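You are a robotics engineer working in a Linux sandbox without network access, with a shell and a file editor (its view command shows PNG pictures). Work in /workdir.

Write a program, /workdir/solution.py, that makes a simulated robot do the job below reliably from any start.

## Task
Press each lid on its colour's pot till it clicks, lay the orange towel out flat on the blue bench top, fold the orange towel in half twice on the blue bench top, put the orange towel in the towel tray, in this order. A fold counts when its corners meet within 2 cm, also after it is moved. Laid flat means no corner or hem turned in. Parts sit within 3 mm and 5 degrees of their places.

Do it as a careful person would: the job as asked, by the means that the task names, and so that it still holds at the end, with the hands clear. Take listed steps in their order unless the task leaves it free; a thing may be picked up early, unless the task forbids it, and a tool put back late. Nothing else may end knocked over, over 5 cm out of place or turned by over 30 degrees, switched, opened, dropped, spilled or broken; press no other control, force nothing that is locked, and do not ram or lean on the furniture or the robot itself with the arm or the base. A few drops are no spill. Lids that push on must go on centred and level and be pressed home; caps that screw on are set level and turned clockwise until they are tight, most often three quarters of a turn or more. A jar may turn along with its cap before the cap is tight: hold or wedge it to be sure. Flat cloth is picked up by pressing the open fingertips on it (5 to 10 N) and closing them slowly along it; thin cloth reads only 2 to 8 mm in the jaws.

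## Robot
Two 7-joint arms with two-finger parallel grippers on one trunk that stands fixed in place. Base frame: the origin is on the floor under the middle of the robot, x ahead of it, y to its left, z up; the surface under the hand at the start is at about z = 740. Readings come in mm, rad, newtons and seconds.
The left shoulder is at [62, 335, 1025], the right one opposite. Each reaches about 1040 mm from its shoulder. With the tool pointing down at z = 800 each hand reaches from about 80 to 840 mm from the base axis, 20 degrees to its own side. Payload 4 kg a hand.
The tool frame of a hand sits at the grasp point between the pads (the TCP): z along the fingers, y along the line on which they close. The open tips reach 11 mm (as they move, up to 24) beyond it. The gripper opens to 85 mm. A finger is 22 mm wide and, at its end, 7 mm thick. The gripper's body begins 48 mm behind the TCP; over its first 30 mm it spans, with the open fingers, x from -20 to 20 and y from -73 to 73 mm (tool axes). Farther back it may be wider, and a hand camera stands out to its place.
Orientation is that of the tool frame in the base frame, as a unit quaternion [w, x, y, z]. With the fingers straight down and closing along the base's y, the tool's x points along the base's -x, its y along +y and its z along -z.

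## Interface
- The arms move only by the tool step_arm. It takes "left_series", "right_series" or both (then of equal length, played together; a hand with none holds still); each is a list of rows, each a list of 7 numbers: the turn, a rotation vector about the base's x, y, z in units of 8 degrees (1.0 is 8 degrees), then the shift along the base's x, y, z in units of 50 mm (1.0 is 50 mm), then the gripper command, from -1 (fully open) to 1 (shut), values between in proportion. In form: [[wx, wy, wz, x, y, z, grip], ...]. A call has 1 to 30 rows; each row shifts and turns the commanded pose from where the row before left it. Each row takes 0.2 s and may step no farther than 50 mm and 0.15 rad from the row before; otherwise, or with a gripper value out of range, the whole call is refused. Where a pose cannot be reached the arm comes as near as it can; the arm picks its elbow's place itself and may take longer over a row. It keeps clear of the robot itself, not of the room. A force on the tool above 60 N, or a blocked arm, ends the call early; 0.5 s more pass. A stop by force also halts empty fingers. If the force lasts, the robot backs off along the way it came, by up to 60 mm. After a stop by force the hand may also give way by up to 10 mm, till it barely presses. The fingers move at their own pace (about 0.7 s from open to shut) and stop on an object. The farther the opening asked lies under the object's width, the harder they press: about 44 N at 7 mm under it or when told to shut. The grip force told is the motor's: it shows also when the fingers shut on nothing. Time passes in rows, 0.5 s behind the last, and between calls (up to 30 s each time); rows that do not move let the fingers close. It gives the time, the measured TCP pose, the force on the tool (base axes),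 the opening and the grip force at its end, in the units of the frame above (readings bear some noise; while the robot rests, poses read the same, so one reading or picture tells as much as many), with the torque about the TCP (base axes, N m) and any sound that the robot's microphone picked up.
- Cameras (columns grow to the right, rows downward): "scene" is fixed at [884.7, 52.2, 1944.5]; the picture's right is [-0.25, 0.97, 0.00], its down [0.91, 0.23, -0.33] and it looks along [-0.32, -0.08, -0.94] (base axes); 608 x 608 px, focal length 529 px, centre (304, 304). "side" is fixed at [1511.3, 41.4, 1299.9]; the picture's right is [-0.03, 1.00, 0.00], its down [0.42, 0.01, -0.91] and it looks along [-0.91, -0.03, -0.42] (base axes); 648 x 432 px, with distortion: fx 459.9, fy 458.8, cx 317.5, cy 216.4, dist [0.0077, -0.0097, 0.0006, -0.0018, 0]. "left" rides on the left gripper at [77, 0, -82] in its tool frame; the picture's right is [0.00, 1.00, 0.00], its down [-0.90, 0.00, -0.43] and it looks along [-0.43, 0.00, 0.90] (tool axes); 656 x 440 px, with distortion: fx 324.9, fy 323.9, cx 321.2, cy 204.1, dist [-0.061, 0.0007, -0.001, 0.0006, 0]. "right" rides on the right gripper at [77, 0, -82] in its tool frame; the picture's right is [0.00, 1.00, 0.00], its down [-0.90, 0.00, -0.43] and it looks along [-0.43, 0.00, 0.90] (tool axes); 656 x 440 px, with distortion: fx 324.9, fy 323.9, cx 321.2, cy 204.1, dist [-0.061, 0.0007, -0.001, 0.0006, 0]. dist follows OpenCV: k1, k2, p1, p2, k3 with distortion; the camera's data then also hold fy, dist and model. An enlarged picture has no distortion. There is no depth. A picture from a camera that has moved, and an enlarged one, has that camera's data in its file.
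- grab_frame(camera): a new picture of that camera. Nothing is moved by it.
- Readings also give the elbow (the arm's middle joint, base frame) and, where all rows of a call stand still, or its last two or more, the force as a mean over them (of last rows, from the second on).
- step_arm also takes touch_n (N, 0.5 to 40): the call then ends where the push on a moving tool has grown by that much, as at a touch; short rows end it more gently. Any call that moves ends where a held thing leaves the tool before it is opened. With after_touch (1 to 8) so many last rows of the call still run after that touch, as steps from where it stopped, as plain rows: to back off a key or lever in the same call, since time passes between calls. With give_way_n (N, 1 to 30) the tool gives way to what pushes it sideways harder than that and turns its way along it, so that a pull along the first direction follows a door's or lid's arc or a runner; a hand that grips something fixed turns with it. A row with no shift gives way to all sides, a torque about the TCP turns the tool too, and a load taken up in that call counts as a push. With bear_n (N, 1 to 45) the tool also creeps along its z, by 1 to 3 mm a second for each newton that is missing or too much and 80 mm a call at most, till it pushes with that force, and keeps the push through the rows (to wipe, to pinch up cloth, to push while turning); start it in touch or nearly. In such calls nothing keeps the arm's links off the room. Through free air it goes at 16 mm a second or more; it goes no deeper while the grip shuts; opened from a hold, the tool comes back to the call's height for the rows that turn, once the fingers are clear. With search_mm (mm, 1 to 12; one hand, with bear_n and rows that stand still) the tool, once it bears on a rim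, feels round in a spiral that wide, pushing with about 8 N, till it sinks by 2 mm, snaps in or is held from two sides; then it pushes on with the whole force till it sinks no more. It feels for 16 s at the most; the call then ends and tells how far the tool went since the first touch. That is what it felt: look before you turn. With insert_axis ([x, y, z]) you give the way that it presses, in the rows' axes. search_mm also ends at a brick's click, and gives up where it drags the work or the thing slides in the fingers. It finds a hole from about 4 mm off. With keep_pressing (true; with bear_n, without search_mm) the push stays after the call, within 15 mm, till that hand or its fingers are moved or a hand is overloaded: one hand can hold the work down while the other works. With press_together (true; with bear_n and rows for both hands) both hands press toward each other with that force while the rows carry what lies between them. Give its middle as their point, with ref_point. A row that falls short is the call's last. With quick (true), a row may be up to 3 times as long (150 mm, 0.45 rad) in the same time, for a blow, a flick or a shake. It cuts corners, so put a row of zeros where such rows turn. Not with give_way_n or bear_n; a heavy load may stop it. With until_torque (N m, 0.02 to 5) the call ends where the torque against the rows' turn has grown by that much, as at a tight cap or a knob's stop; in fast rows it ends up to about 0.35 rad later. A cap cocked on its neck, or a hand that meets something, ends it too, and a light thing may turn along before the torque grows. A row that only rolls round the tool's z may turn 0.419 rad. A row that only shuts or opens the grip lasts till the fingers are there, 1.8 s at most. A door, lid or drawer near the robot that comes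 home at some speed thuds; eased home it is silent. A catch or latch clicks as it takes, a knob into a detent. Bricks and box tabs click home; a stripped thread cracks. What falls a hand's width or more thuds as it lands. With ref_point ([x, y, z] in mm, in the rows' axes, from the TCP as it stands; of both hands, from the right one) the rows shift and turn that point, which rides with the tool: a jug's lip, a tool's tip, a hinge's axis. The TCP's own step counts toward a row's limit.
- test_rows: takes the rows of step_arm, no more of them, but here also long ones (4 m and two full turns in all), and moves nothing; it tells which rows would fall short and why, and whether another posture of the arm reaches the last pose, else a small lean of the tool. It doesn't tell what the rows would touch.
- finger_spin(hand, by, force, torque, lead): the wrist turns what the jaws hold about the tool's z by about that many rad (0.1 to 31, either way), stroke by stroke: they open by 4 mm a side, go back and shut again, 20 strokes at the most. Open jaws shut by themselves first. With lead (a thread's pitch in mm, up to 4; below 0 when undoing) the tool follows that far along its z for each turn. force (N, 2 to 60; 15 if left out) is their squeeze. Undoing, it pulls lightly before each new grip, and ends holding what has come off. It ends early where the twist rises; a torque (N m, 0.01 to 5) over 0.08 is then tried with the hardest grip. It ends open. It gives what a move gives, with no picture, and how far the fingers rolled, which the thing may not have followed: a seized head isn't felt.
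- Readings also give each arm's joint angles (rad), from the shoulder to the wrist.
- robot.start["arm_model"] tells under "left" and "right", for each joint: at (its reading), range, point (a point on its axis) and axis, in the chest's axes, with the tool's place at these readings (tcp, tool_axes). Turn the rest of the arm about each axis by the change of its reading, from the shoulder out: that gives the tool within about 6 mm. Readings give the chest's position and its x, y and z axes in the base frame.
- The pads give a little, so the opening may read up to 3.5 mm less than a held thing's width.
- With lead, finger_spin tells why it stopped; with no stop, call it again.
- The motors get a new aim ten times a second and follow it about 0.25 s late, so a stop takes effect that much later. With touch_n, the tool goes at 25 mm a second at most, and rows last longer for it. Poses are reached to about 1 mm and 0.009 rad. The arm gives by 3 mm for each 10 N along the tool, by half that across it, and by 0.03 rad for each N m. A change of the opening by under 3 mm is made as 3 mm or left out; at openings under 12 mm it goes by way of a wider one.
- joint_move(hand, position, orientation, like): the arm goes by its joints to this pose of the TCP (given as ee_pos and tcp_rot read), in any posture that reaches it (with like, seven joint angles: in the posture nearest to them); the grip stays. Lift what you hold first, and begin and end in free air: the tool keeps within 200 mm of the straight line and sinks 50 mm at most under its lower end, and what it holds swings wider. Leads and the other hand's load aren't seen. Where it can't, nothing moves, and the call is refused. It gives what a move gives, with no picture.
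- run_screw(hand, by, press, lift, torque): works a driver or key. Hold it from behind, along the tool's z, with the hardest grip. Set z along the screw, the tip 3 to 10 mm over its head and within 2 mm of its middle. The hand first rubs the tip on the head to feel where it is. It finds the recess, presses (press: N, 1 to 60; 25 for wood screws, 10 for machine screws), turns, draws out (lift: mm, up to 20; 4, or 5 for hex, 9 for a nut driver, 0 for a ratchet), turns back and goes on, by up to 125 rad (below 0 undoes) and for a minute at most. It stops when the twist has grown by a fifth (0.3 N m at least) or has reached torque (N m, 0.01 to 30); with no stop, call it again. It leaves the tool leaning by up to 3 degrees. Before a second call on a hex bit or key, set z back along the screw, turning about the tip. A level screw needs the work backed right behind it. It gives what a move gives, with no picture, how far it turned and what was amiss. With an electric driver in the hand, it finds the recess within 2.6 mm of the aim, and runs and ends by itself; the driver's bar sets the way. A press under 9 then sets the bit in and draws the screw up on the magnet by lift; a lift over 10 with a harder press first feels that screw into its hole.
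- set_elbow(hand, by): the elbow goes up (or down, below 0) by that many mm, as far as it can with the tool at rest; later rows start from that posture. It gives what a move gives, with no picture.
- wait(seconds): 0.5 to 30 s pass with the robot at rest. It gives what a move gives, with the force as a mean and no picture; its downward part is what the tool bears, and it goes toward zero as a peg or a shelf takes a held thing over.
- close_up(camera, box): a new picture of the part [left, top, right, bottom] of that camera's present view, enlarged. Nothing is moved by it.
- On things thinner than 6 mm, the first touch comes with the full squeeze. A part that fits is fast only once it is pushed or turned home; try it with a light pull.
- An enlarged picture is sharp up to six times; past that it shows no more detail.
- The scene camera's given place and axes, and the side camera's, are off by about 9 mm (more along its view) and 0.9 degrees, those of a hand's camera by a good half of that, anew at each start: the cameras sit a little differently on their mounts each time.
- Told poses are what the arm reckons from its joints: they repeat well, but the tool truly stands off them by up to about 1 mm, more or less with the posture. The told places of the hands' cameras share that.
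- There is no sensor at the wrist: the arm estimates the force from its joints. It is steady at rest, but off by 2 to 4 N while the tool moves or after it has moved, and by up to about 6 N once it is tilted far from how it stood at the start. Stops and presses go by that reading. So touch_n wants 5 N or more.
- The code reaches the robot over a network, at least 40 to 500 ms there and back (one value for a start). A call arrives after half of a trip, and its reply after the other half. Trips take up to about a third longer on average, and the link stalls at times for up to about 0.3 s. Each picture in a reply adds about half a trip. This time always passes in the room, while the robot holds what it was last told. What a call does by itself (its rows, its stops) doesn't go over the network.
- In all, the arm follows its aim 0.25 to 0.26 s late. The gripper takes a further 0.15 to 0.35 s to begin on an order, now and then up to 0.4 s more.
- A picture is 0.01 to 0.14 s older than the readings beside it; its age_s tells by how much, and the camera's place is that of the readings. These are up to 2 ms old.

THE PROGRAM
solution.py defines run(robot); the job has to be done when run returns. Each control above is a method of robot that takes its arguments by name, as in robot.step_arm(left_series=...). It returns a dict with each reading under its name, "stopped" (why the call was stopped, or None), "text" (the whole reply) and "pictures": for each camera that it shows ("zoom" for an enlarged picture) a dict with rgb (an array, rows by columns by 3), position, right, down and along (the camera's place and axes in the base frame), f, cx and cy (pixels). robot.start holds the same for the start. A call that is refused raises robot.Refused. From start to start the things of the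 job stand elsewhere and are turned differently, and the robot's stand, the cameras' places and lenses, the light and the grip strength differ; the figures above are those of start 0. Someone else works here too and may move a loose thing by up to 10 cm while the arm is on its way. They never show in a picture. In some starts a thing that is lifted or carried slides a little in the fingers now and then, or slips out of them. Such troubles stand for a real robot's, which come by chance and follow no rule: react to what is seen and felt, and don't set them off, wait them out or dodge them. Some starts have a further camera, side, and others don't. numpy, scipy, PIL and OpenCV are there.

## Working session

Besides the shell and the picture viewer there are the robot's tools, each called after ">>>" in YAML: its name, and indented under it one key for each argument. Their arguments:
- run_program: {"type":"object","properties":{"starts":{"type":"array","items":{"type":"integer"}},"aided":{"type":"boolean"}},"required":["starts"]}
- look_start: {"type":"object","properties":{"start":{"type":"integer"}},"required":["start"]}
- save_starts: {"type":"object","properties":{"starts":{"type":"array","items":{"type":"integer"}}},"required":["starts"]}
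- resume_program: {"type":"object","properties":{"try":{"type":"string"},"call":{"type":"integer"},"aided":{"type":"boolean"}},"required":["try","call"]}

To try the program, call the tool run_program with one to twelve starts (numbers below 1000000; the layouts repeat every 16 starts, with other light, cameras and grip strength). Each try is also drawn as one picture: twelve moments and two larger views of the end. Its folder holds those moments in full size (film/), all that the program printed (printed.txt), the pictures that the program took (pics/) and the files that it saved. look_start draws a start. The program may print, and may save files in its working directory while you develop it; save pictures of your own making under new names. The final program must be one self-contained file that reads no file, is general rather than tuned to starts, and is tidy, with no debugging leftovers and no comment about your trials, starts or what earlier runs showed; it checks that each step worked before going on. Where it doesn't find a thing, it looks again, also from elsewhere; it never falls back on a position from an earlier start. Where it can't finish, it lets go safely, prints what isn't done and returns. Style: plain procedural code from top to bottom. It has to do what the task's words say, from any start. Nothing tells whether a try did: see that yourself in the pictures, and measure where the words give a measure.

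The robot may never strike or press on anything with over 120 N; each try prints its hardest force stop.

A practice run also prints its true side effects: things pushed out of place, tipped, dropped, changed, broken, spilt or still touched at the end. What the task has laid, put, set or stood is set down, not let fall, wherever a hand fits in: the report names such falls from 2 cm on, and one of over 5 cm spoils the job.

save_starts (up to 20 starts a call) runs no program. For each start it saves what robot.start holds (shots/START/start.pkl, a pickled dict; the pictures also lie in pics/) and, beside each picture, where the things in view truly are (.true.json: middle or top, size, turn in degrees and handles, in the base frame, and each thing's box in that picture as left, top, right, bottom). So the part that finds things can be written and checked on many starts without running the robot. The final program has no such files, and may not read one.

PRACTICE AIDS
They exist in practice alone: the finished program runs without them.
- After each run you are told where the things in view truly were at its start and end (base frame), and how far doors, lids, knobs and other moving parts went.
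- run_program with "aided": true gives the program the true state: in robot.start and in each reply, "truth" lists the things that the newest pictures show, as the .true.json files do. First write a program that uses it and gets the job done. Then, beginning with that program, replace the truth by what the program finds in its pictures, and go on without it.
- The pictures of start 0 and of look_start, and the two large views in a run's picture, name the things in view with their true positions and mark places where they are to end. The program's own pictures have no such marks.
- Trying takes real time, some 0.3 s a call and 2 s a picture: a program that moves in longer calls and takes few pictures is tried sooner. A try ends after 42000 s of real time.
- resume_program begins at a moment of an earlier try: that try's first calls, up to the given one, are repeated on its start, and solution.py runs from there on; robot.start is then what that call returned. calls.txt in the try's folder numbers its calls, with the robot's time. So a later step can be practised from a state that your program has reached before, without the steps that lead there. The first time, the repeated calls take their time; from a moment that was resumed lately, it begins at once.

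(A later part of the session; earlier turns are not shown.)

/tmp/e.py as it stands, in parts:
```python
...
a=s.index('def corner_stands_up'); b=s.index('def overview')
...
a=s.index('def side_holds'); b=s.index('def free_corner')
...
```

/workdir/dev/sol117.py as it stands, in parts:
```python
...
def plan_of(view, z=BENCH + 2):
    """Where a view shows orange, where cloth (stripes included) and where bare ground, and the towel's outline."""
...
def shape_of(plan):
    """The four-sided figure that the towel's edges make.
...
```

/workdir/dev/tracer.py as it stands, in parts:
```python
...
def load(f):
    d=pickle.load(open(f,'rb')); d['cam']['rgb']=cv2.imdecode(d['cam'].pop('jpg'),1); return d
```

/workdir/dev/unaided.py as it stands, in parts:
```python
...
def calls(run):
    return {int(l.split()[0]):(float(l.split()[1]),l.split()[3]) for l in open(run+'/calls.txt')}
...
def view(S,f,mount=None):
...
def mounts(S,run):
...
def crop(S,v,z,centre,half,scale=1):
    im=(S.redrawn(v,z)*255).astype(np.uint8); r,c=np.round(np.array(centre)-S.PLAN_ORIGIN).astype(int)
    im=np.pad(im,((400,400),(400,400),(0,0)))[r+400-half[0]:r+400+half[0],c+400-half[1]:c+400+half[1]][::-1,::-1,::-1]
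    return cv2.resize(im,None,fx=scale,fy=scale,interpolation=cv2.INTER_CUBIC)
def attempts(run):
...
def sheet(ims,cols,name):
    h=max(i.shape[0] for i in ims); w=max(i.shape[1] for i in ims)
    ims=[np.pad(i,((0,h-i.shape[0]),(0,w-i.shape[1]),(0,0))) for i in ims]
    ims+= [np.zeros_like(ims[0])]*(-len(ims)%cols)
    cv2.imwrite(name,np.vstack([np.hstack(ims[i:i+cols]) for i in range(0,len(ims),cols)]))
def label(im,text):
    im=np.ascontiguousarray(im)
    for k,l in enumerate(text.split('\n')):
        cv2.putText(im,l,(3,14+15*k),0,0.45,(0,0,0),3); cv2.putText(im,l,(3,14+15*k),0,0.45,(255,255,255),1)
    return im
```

View /workdir/v/a.png

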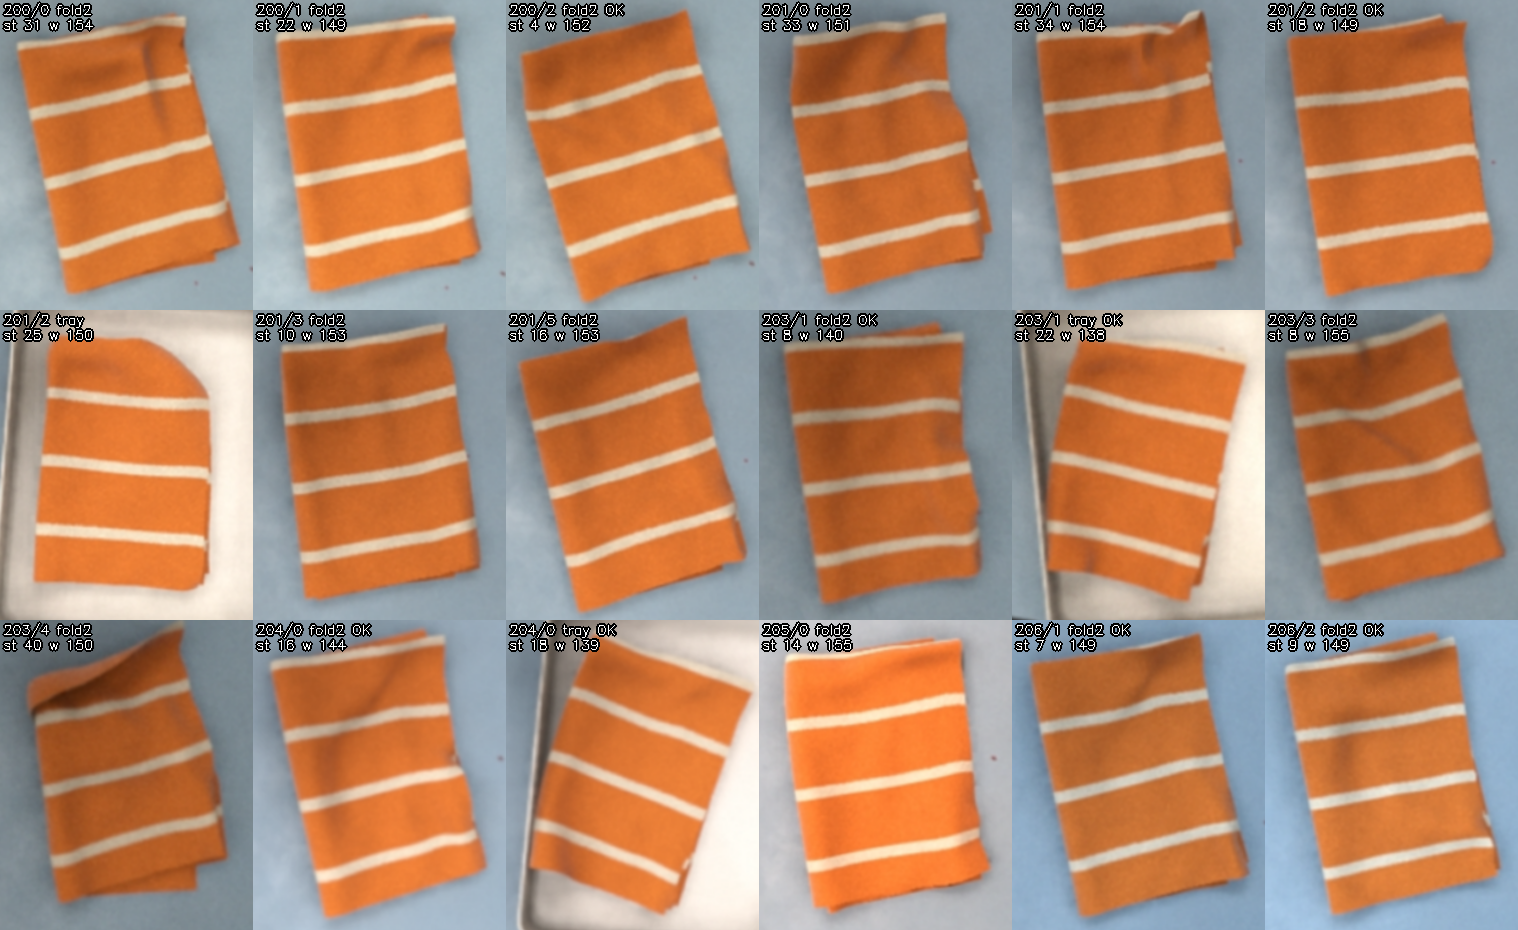

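View /workdir/v/b.png

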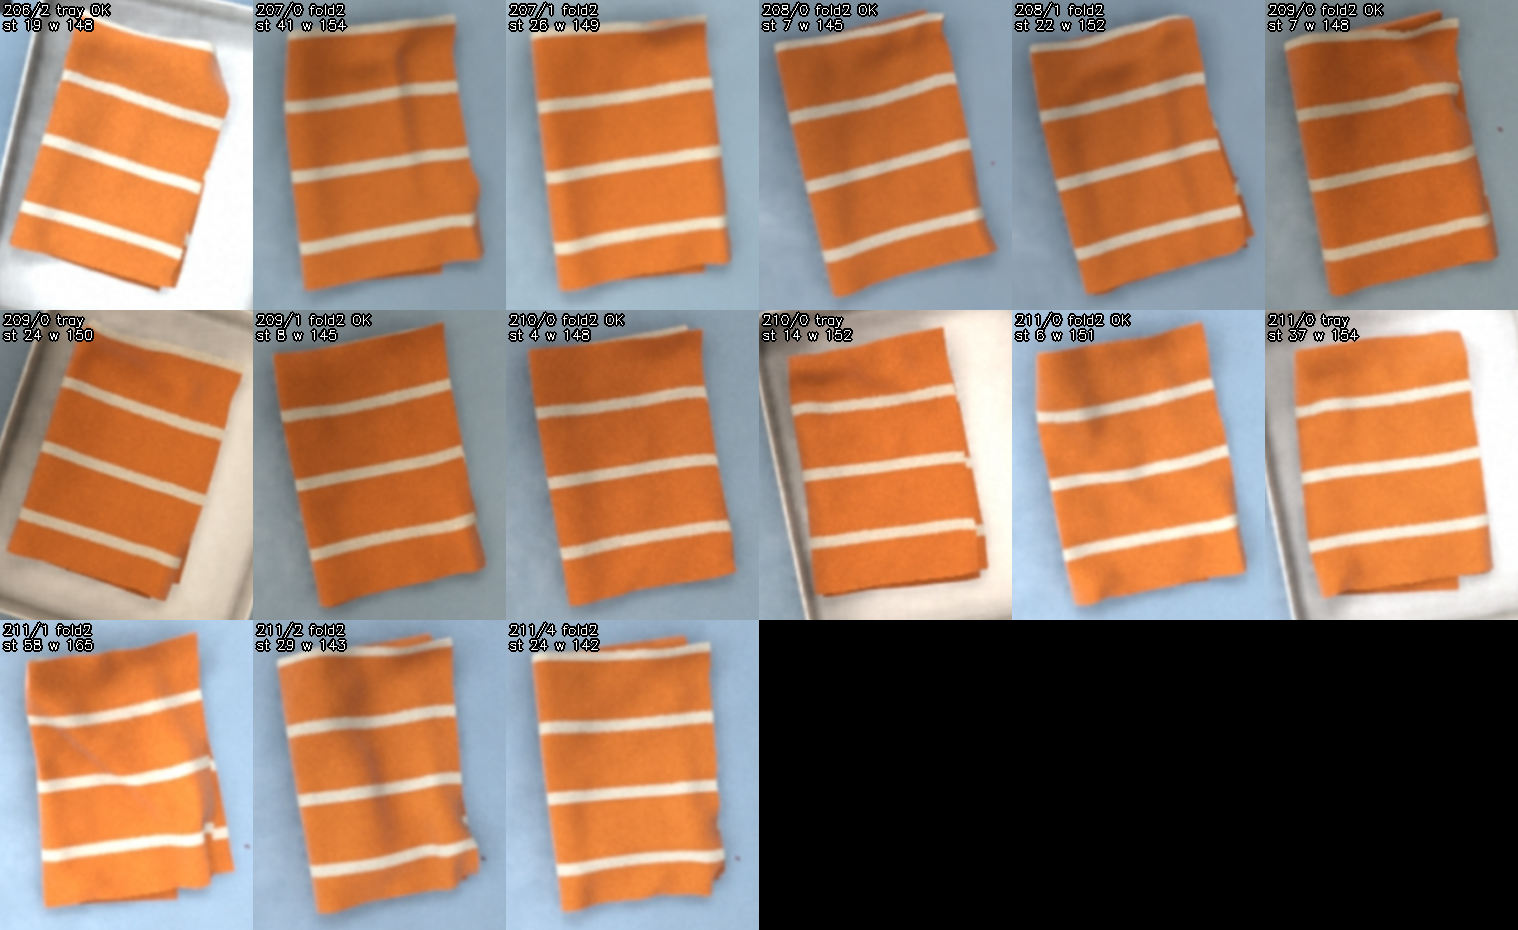

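```bash
cd /workdir && cat > dev/u_fold1.py <<'E'
import sys; sys.path.insert(0,'/workdir/dev')
from unaided import *
import sol117 as S
ims=[]; ims2=[]
for run in sorted(glob.glob('/workdir/runs/'+sys.argv[1])):
    M=mounts(S,run)
    for k,A in enumerate(attempts(run)):
        if 'fold1' not in A: continue
        n,t,f=A['fold1']; v=view(S,f,M['left' if 'left' in f else 'right']); plan=S.plan_of(v); shape=S.shape_of(plan)
        last=A['all'][-1]
        res='laid' if 'fold2' in A else 'WEAK' if 130<last[0]<165 else 'other'
        print(run[-3:],k,res,*[np.round(shape[q]) for q in('sizes','ends','gaps','stray')])
        ims.append(label(crop(S,v,742,shape['centre'],(125,165),0.66),f"{run[-3:]}/{k} {res}"))
        g=[p for z,p in A['all'] if 130<z<140.5 and 'right' in p[2] and p[0]>n]
        if g: ims2.append(label(cv2.resize(cv2.imread(g[0][2])[170:440,170:490],None,fx=.66,fy=.66),f"{run[-3:]}/{k} {res}"))
sheet(ims,8,'/workdir/v/a.png'); sheet(ims2,8,'/workdir/v/b.png')
E
time python3 dev/u_fold1.py '117*' | tail -70
```

```text
200 0 laid [293. 209.] [5. 1.] [4. 3. 1. 0.] 1.0
200 1 laid [293. 210.] [2. 1.] [2. 4. 1. 1.] 2.0
200 2 laid [294. 215.] [6. 1.] [4. 2. 3. 1.] 2.0
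200 3 WEAK [295. 216.] [5. 2.] [2. 0. 8. 8.] 2.0
200 4 WEAK [294. 209.] [11.  2.] [5. 2. 1. 1.] 1.0
200 5 WEAK [292. 208.] [8. 2.] [4. 0. 6. 7.] 2.0
200 6 WEAK [294. 217.] [7. 2.] [7. 9. 3. 0.] 2.0
201 0 laid [293. 209.] [3. 1.] [1. 1. 2. 6.] 1.0
201 1 laid [293. 209.] [3. 2.] [1. 1. 2. 5.] 1.0
201 2 laid [293. 217.] [1. 1.] [1. 0. 4. 3.] 1.0
201 3 laid [293. 209.] [1. 1.] [5. 4. 1. 1.] 1.0
201 4 other [304. 207.] [20.  1.] [ 5.  2. 21.  4.] 1.0
201 5 laid [294. 215.] [2. 1.] [5. 4. 1. 2.] 1.0
201 6 WEAK [291. 208.] [4. 0.] [1. 2. 4. 7.] 1.0
202 0 WEAK [292. 209.] [0. 1.] [4. 6. 0. 1.] 1.0
202 1 WEAK [294. 209.] [3. 0.] [6. 2. 1. 1.] 2.0
203 0 other [294. 209.] [2. 0.] [4. 5. 1. 6.] 1.0
203 1 laid [293. 208.] [6. 3.] [2. 0. 4. 5.] 2.0
203 2 WEAK [295. 208.] [11.  4.] [ 6. 10.  2.  0.] 2.0
203 3 laid [295. 206.] [6. 4.] [14.  2.  3.  1.] 2.0
203 4 laid [300. 206.] [12.  6.] [14.  7.  1.  2.] 2.0
203 5 WEAK [298. 212.] [10.  3.] [8. 0. 8. 6.] 2.0
204 0 laid [292. 208.] [4. 3.] [4. 4. 2. 1.] 1.0
205 0 laid [295. 210.] [1. 3.] [1. 1. 4. 6.] 1.0
205 1 WEAK [295. 209.] [5. 1.] [ 0.  1. 11.  3.] 1.0
206 0 WEAK [291. 215.] [5. 1.] [3. 4. 1. 0.] 1.0
206 1 laid [293. 215.] [7. 3.] [1. 1. 4. 4.] 1.0
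206 2 laid [291. 207.] [2. 4.] [1. 1. 4. 5.] 1.0
207 0 laid [291. 208.] [3. 0.] [3. 3. 1. 0.] 1.0
207 1 laid [292. 209.] [2. 1.] [2. 4. 0. 1.] 2.0
207 2 WEAK [293. 209.] [0. 3.] [2. 0. 4. 2.] 2.0
207 3 WEAK [293. 208.] [7. 1.] [10.  6.  0.  0.] 2.0
207 4 WEAK [292. 215.] [3. 0.] [6. 4. 2. 1.] 2.0
208 0 laid [291. 208.] [2. 0.] [1. 1. 4. 2.] 1.0
208 1 laid [292. 207.] [2. 2.] [4. 3. 2. 1.] 1.0
208 2 WEAK [293. 215.] [0. 6.] [2. 1. 5. 3.] 1.0
208 3 WEAK [292. 208.] [10.  1.] [1. 1. 6. 6.] 1.0
208 4 WEAK [294. 207.] [13.  2.] [2. 1. 7. 6.] 2.0
209 0 laid [293. 210.] [5. 1.] [5. 3. 1. 0.] 1.0
209 1 laid [293. 217.] [3. 2.] [1. 0. 4. 4.] 1.0
209 2 WEAK [296. 216.] [4. 3.] [0. 1. 4. 4.] 2.0
209 3 WEAK [295. 216.] [5. 1.] [9. 1. 5. 5.] 2.0
210 0 laid [293. 217.] [1. 3.] [5. 1. 1. 0.] 1.0
210 1 WEAK [301. 207.] [11.  4.] [ 3.  2. 10. 10.] 1.0
210 2 WEAK [294. 209.] [5. 3.] [1. 0. 2. 4.] 1.0
210 3 WEAK [294. 209.] [10.  3.] [2. 0. 5. 5.] 1.0
210 4 WEAK [297. 215.] [12.  3.] [2. 0. 8. 9.] 2.0
210 5 WEAK [294. 215.] [10.  5.] [3. 1. 7. 3.] 2.0
211 0 laid [293. 215.] [8. 1.] [3. 1. 4. 4.] 2.0
211 1 laid [295. 213.] [10.  2.] [2. 1. 5. 2.] 2.0
211 2 laid [291. 209.] [4. 1.] [4. 4. 1. 0.] 2.0
211 3 WEAK [292. 217.] [4. 2.] [1. 0. 5. 2.] 1.0
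211 4 laid [292. 208.] [5. 3.] [2. 5. 1. 1.] 2.0
211 5 WEAK [292. 207.] [1. 1.] [2. 8. 0. 0.] 1.0
211 6 WEAK [295. 207.] [4. 1.] [3. 2. 8. 4.] 2.0
211 7 WEAK [293. 213.] [1. 7.] [6. 5. 2. 8.] 2.0
real	0m6.202s
user	0m6.186s
sys	0m0.840s
```

View /workdir/v/a.png

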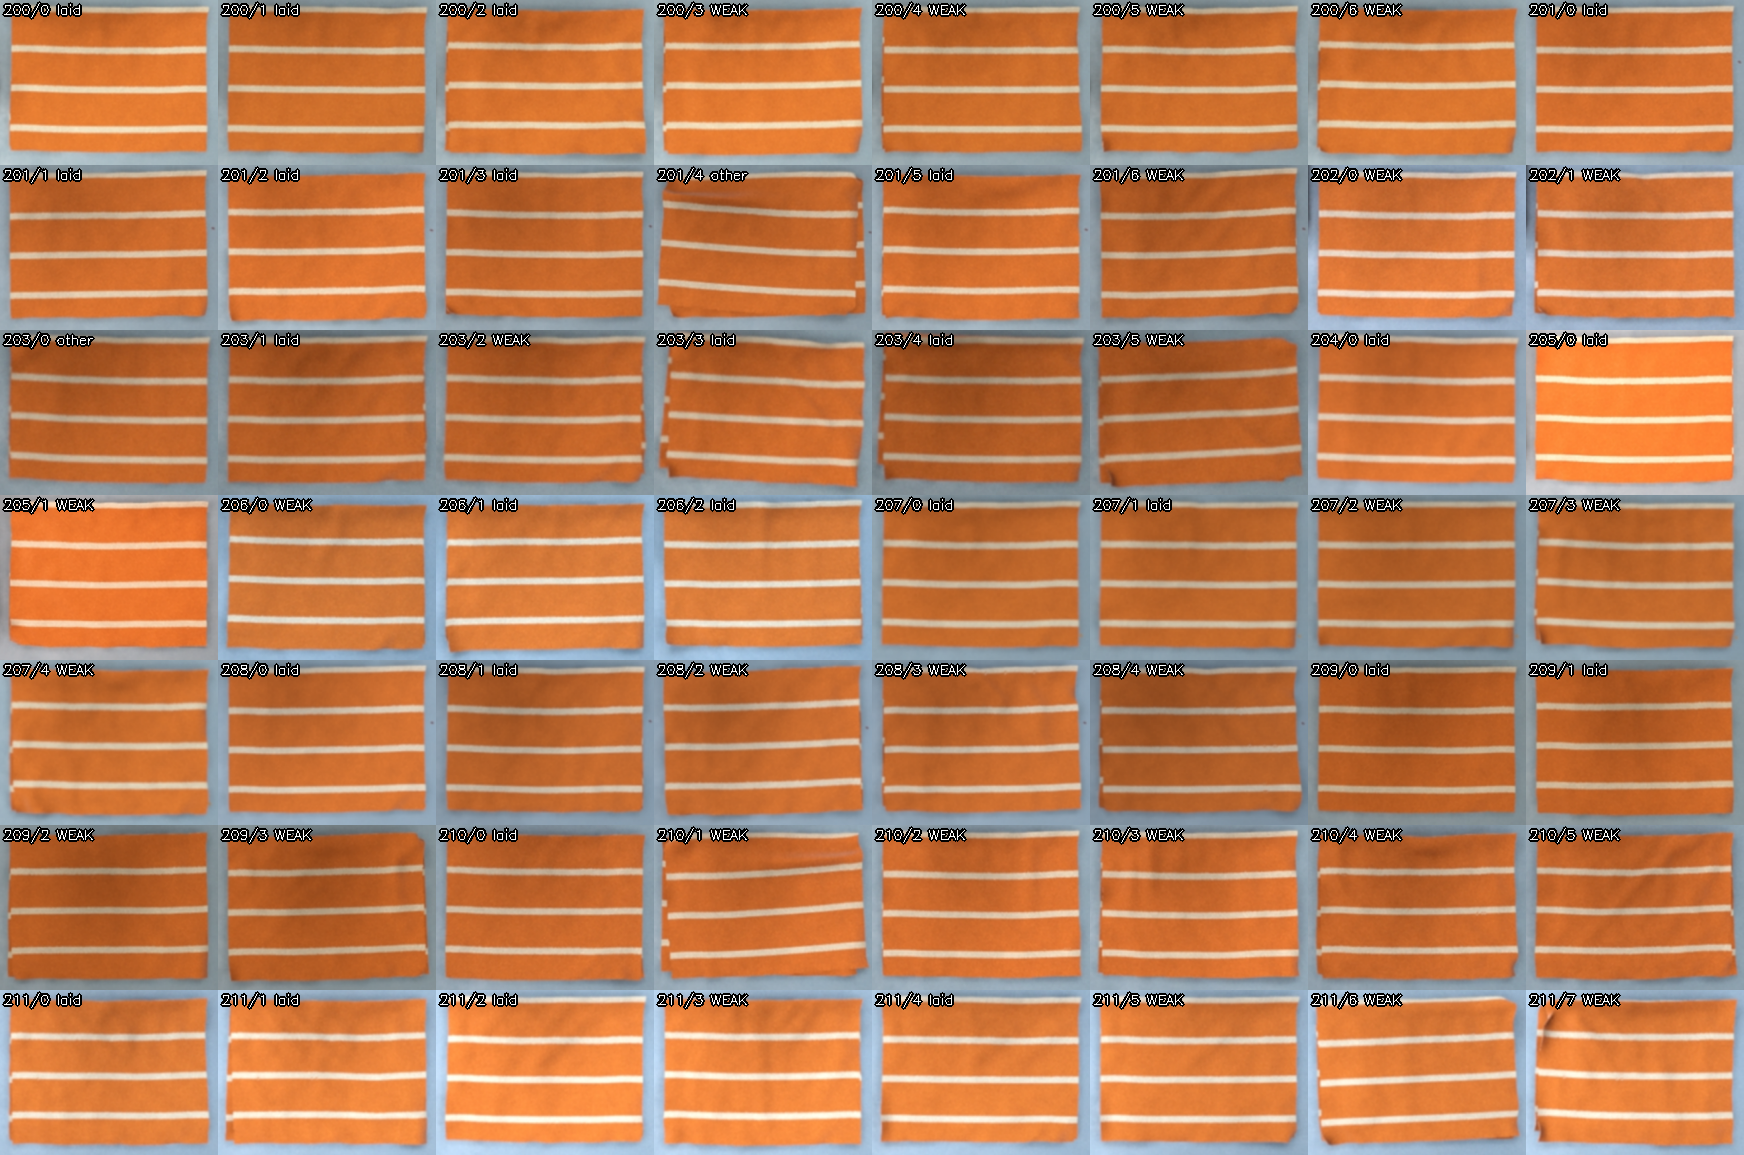

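View /workdir/v/b.png

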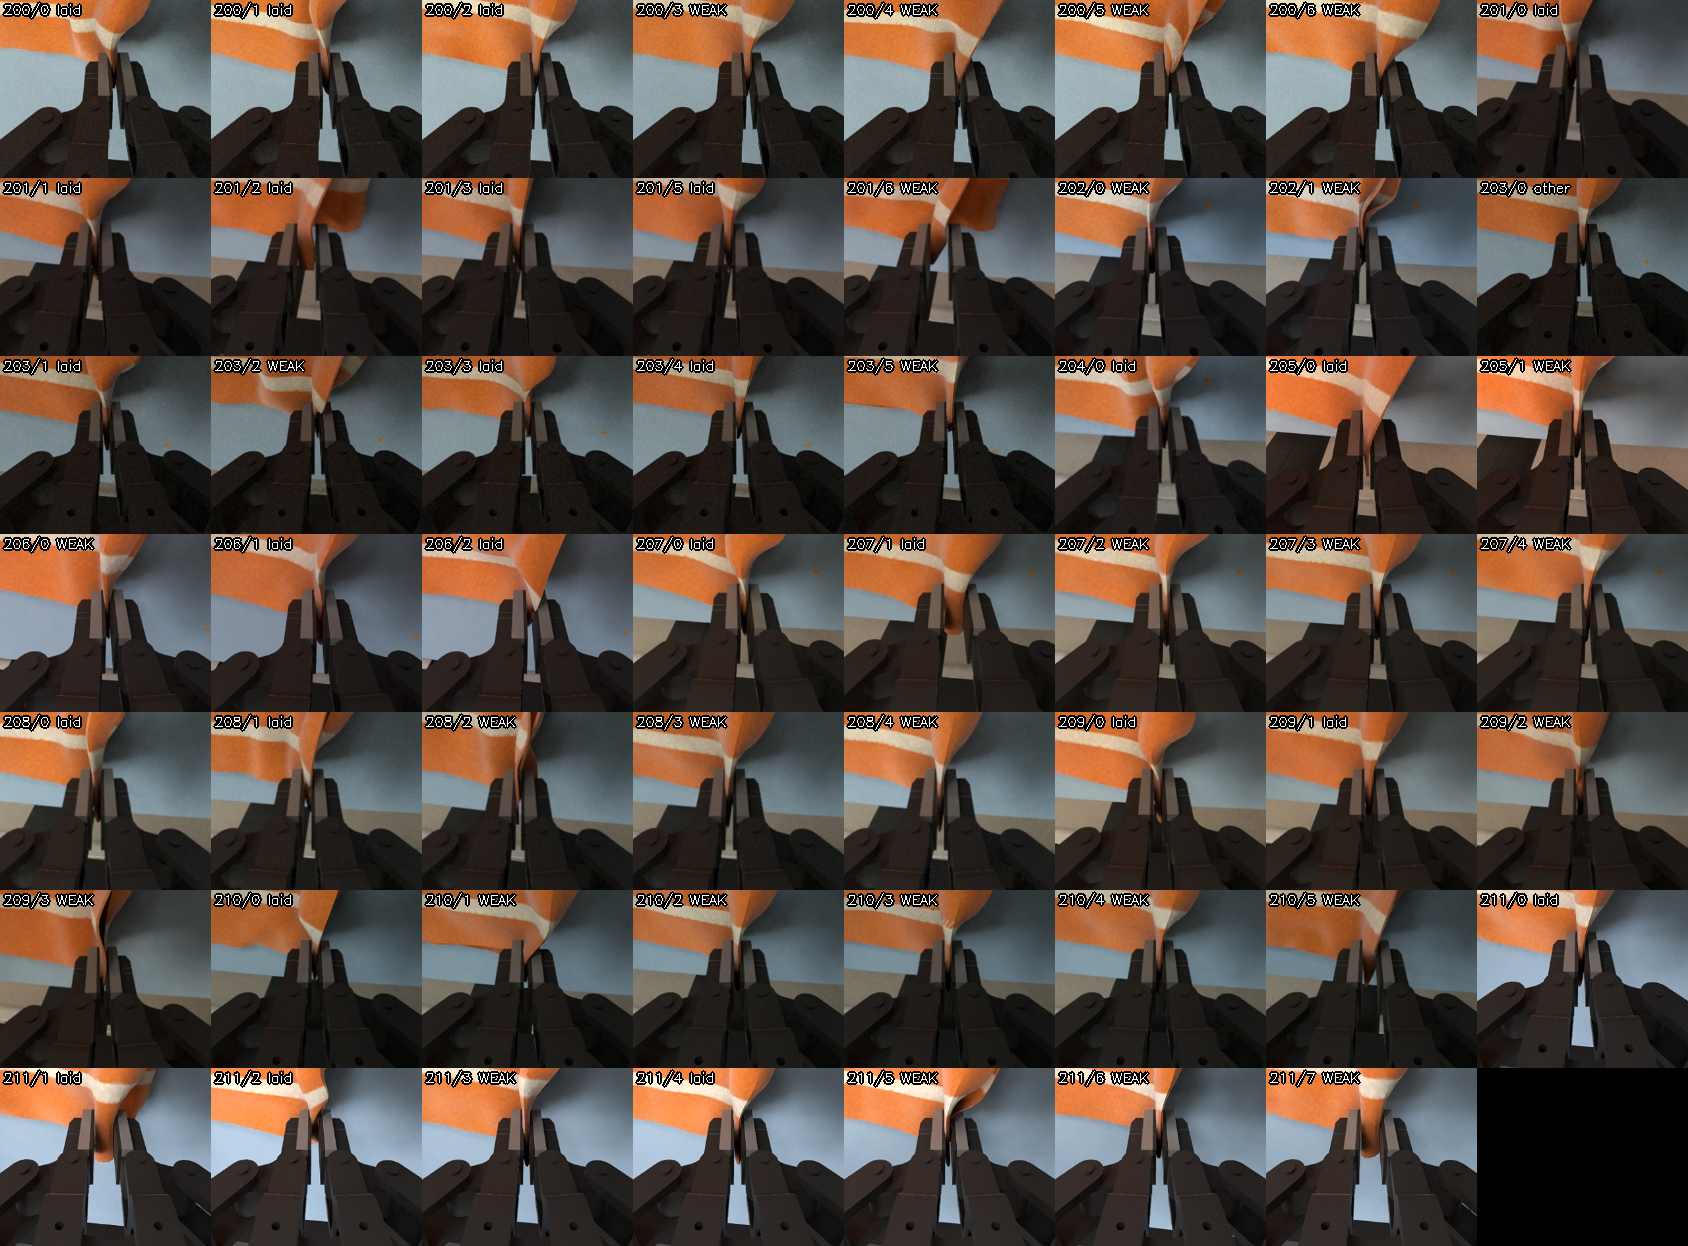

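```bash
cd /workdir && diff src_113/70_fold.py src_114/70_fold.py | head -120; echo ======; diff src_114/70_fold.py src_116/70_fold.py | head -80; cat dev/dragstat.py | head -30; cat dev/feat2.py | head -60
```

```text
7a8
> CREASE_SHIFT = 1.7                   # the lower layer loses twice this to the first crease
15,17c16,18
< # The way of the holds in the second fold, with a look between its stretches: to the left, height, lag of the left hand.
< FOLD_PATH = (((-148, 264, 11), (-24, 238, 11), (20, 216, 11), (62, 172, 11)), ((94, 134, 11), (92, 126, 10), (56, 82, 6)),
<              ((26, 42, 2), (-11, 9, 0)))
---
> # The way of the holds in the second fold, to the left and in height, with a look between its stretches.
> FOLD_PATH = (((-148, 264), (-24, 238), (20, 216), (62, 172)), ((94, 134), (92, 126), (56, 82)), ((26, 42), (-11, 9)))
> SWERVE = (np.array([42.0, -20.0]), 12.0)   # how the stiff first crease shifts and turns the half that is laid down
57c58,59
<     ends = {hand: shape["centre"] + SIDE[hand] * line * (TOWEL_WIDTH / 2 - GRIP_MARGIN) for hand in HANDS}
---
>     ends = {hand: shape["centre"] - CREASE_SHIFT * along + SIDE[hand] * line * (TOWEL_WIDTH / 2 - GRIP_MARGIN)
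>             for hand in HANDS}
165,172c167,170
< def side_holds(holds, corner, angle, way, height, lag):
<     """Poses that hold the towel's side `way` to the left of where it would lie with its corner at that place and angle.
< 
<     The left hand has the stiff first crease, which bends in a wider arc, so it stays lower and lags by an angle.
<     """
<     places = {hand: corner + turned([0, way], angle) + turned(hold, angle - lag) for hand, hold in holds.items()}
<     heights = {"right": height, "left": height - np.interp(height, (20, 110), (0, 29))}
<     return kept_apart(places, lambda hand, lean: holding(hand, places[hand], heights[hand], -SIDE[hand] * heading(angle - lag), lean))
---
> def side_holds(holds, corner, angle, way, height):
>     """Poses that hold the towel's side `way` to the left of where it would lie with its corner at that place and angle."""
>     places = {hand: corner + turned(hold + [0, way], angle) for hand, hold in holds.items()}
>     return kept_apart(places, lambda hand, lean: holding(hand, places[hand], height, -SIDE[hand] * heading(angle), lean))
189,190c187,188
<     way, _, lag = FOLD_PATH[0][0]
<     carry(*[side_holds(holds, start + part * (corner + [0, way] - start), (1 - part) * start_angle, 0, 40 + part * 242, part * lag)
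---
>     way = FOLD_PATH[0][0][0]
>     carry(*[side_holds(holds, start + part * (corner + [0, way] - start), (1 - part) * start_angle, 0, 40 + part * 242)
193a192,193
>         if index == 1:
>             corner, angle = corner + SWERVE[0], SWERVE[1]
222c222
<             if corners_meet(plan) and not corner_stands_up(shape_of(plan)):
---
>             if corners_meet(plan) and hem_heights(shape_of(plan)).max() < 15.5:
======
8,9c8,9
< CREASE_SHIFT = 1.7                   # the lower layer loses twice this to the first crease
< EDGE_DEPTH = 40.0                    # how far in from its side the folded towel is held
---
> EDGE_DEPTH = 46.0                    # how far in from its side the folded towel is held
> HEAD_START = 8                       # extra length for the layer that has the longer way round the second crease
17c17
< FOLD_PATH = (((-148, 264), (-24, 238), (20, 216), (62, 172)), ((94, 134), (92, 126), (56, 82)), ((26, 42), (-11, 9)))
---
> FOLD_PATH = (((-148, 264), (-24, 238), (20, 216), (62, 172)), ((94, 134), (92, 126), (56, 82)), ((23, 45), (-14, 14)))
58,59c58
<     ends = {hand: shape["centre"] - CREASE_SHIFT * along + SIDE[hand] * line * (TOWEL_WIDTH / 2 - GRIP_MARGIN)
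<             for hand in HANDS}
---
>     ends = {hand: shape["centre"] + SIDE[hand] * line * (TOWEL_WIDTH / 2 - GRIP_MARGIN) for hand in HANDS}
93c92
< def sweep_poses(hand, edge, inward, depth, yaw, pile):
---
> def sweep_poses(hand, edge, inward, depth, yaw, pile, drag=0):
95a95
>     On its way to that depth the fingertip drags the top layer in by `drag`.
98a99,100
>     stations = [(depth - rest, widest) for rest in range(drag, 0, -2)]
>     stations += [(depth, width) for width in np.linspace(widest, 0, round(widest / 4) + 1)]
101c103
<         for width in np.linspace(widest, 0, round(widest / 4) + 1):
---
>         for way, width in stations:
103c105
<             at = tips_pose(edge + (depth - width / 2) * inward, 0, yaw, width, slant * along + tilt * inward)
---
>             at = tips_pose(edge + (way - width / 2) * inward, 0, yaw, width, slant * along + tilt * inward)
215c217
<         edges = {"right": (hem + 14 * line, across, EDGE_DEPTH, angle + 180, 2),
---
>         edges = {"right": (hem + 14 * line, across, EDGE_DEPTH, angle + 180, 2, HEAD_START),
import sys,glob,numpy as np
sys.path.insert(0,'/workdir/dev')
from fold2stat import calls,f
for run in sorted(sum((glob.glob('/workdir/runs/'+g) for g in sys.argv[1:]),[])):
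    C=calls(run); top=None
    for i,c in enumerate(C):
        if any(n=='STAGE flat' for n in c['notes']): top=set(np.argsort(c['tw'][:,0])[:2])
        if any(n=='STAGE fold1' for n in c['notes']):
            o=c['tw']; R=set(np.argsort(o[:,1])[:2]); T=(R&top).pop(); B=(R-top).pop(); t=(top-R).pop(); b=({0,1,2,3}-R-top).pop()
            o0=None
            for d in C[i+1:]:
                N=' '.join(d['notes'])
                if 'LOST' in N: break
                if 'REPORT down' in N: o0=d['tw']; p0=d['P']['r']
                if 'REPORT shut' in N:
                    o=d['tw']; p=d['P']['r'][0]
                    print(run[-3:],c['n'],'moved t',f(o[t]-o0[t]),'b',f(o[b]-o0[b]),'T',f(o[T]-o0[T]),'B',f(o[B]-o0[B]),'| in grip T',f(o[T]-p),'B',f(o[B]-p),'w',d['P']['r'][1]); break
import sys; sys.path.insert(0,'/workdir/dev')
from viz import *
from solution import *
D=[d for d in pickle.load(open('/workdir/dev/folded.pkl','rb'))]
cache='/workdir/dev/plans2.pkl'
PL=pickle.load(open(cache,'rb')) if os.path.exists(cache) else {}
for f,m,o in D:
    if f not in PL:
        v=shot(f); p=s.plan_of(v,742 if o[:,2].min()<744.5 else 746); PL[f]=p['outline']
pickle.dump(PL,open(cache,'wb'))
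def feats(plan):
    sh=shape_of(plan); along=sh['along']
    pts=plan['outline']@np.column_stack([along,left_of(along)])
    hem=pts[pts[:,0]<pts[:,0].min()+50]
    # own frame from the hem's middle part
    lo,hi=hem[:,1].min(),hem[:,1].max()
    cor=hem[hem[:,1]<lo+60]
    r=[]
    for k in (.2,.3,.4):
        r.append(length(cor[np.argmin(cor@[1,k])]-cor[np.argmin(cor@[k,1])]))
    gap=(cor.sum(1).min()-cor.min(0).sum())
    return sh,hi-lo,r,gap
if __name__=='__main__':
  for f,m,o in sorted(D,key=lambda d:d[1]):
    if int(f[14:17])<int(sys.argv[1]): continue
    sh,W,r,gap=feats({'outline':PL[f]}); along=sh['along']; hem=left_of(along)
    print(f[14:17],f[23:26],f[-7:-4],'T' if o[:,2].min()>744.5 else ' ','most %2.0f'%m,'y %2.0f x %2.0f z %2.0f'%(np.ptp(o[:,:2]@hem),np.ptp(o[:,:2]@along),np.ptp(o[:,2])),'| W %3.0f'%W,'step %3.0f %3.0f %3.0f gap %3.0f'%(*r,gap),np.round(sh['sizes']),np.round(sh['ends']),np.round(sh['gaps']),round(sh['stray'],1))
```

```bash
cd /workdir && cat > dev/u_look.py <<'E'
import sys; sys.path.insert(0,'/workdir/dev')
from unaided import *
import sol117 as S
ims=[]
for run in sorted(glob.glob('/workdir/runs/'+sys.argv[1])):
    M=mounts(S,run)
    for k,A in enumerate(attempts(run)):
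        if 'fold2' not in A: continue
        n,t,f=A['fold2']; v=view(S,f,M['left' if 'left' in f else 'right']); plan=S.plan_of(v); shape=S.shape_of(plan)
        c=min(shape['corners'],key=lambda c:c.sum())
        l1=[p for z,p in A['all'] if 285<z<305][-1]; l2=[p for z,p in A['all'] if 195<z<215][-1]
        row=[crop(S,view(S,p[2],M['right']),742,c+[10,30+d],(45,75),1.25) for p,d in((l1,-0),(l2,0))]+[crop(S,v,742,c+[10,30],(45,75),1.25)]
        ims.append(label(np.hstack(row),f"{run[-3:]}/{k}"))
sheet(ims,3,'/workdir/v/a.png')
E
time python3 dev/u_look.py '117*'; ls runs/11[2-6]*/pics/*side.png | grep -v 000_ | head -40 | tr '\n' ' '
```

```text
runs/112_start138/pics/232_side.png runs/112_start138/pics/255_side.png runs/112_start138/pics/317_side.png runs/112_start138/pics/324_side.png runs/112_start138/pics/326_side.png runs/112_start138/pics/330_side.png runs/112_start138/pics/334_side.png runs/112_start138/pics/361_side.png runs/112_start139/pics/211_side.png runs/112_start139/pics/266_side.png runs/112_start139/pics/296_side.png runs/112_start139/pics/359_side.png runs/112_start139/pics/365_side.png runs/112_start139/pics/367_side.png runs/112_start139/pics/371_side.png runs/112_start139/pics/375_side.png runs/112_start140/pics/247_side.png runs/112_start140/pics/270_side.png runs/112_start140/pics/344_side.png runs/112_start140/pics/350_side.png runs/112_start140/pics/352_side.png runs/112_start140/pics/356_side.png runs/112_start140/pics/360_side.png runs/112_start141/pics/249_side.png runs/112_start141/pics/272_side.png runs/112_start141/pics/346_side.png runs/112_start141/pics/352_side.png runs/112_start141/pics/354_side.png runs/112_start141/pics/359_side.png runs/112_start141/pics/363_side.png runs/112_start143/pics/210_side.png runs/112_start143/pics/234_side.png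 runs/112_start143/pics/298_side.png runs/112_start143/pics/316_side.png runs/112_start143/pics/333_side.png runs/112_start143/pics/340_side.png runs/112_start143/pics/342_side.png runs/112_start143/pics/346_side.png runs/112_start143/pics/350_side.png runs/112_start143/pics/393_side.png 
real	0m4.426s
user	0m4.635s
sys	0m0.738s
```

View /workdir/v/a.png

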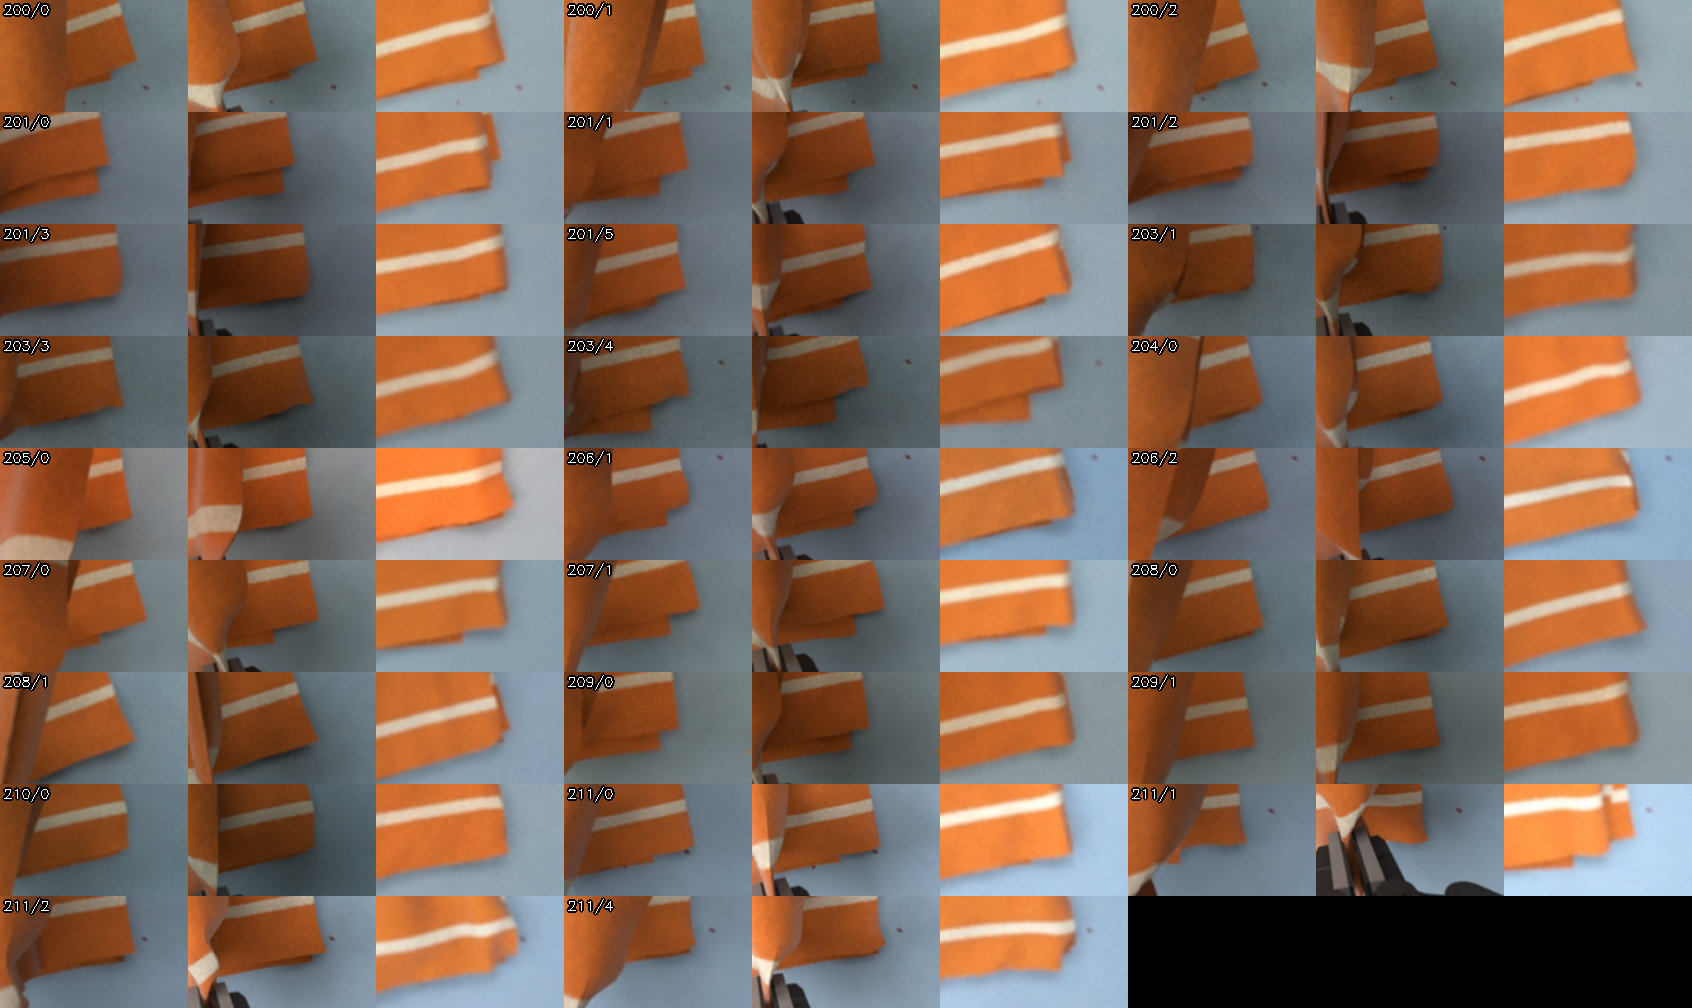

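```bash
cd /workdir && cat > dev/hangv.py <<'E'
import sys,glob,re,numpy as np,cv2,pickle
sys.path.insert(0,'/workdir/dev')
from fold2stat import calls
from tracer import load
from unaided import sheet,label
ims=[]
for name in sys.argv[1:]:
    run=glob.glob('/workdir/runs/11*'+name)[0]; C=calls(run)
    i=next(i for i,c in enumerate(C) if any('REPORT hanging' in n for n in c['notes']))
    k=0
    for c in C[i:i+45]:
        f=run+f"/shot_{c['n']:03d}.pkl"
        if glob.glob(f):
            d=load(f)
            if d['camera']=='side' and k<3:
                im=d['cam']['rgb'][...,::-1]; p=c['P']['r'][0]+[0,0,740]; cam=d['cam']; q=np.array([p[0]+100,p[1],850])-cam['position']
                u,v=int(cam['cx']+cam['f']*(q@cam['right'])/(q@cam['along'])),int(cam['cy']+cam['f']*(q@cam['down'])/(q@cam['along']))
                ims.append(label(cv2.resize(np.pad(im,((100,100),(100,100),(0,0)))[v+20:v+185,u+35:u+150],None,fx=1.6,fy=1.6,interpolation=cv2.INTER_CUBIC),name+' %d'%c['n'])); k+=1
    while k%3: ims.append(np.zeros((10,10,3),np.uint8)); k+=1
sheet(ims,9,'/workdir/v/a.png')
E
python3 dev/hangv.py 138 139 140 141 143 144 146 151 152 153 155 163
```

```text
Traceback (most recent call last):
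  File "/workdir/dev/hangv.py", line 9, in <module>
    i=next(i for i,c in enumerate(C) if any('REPORT hanging' in n for n in c['notes']))
StopIteration
```

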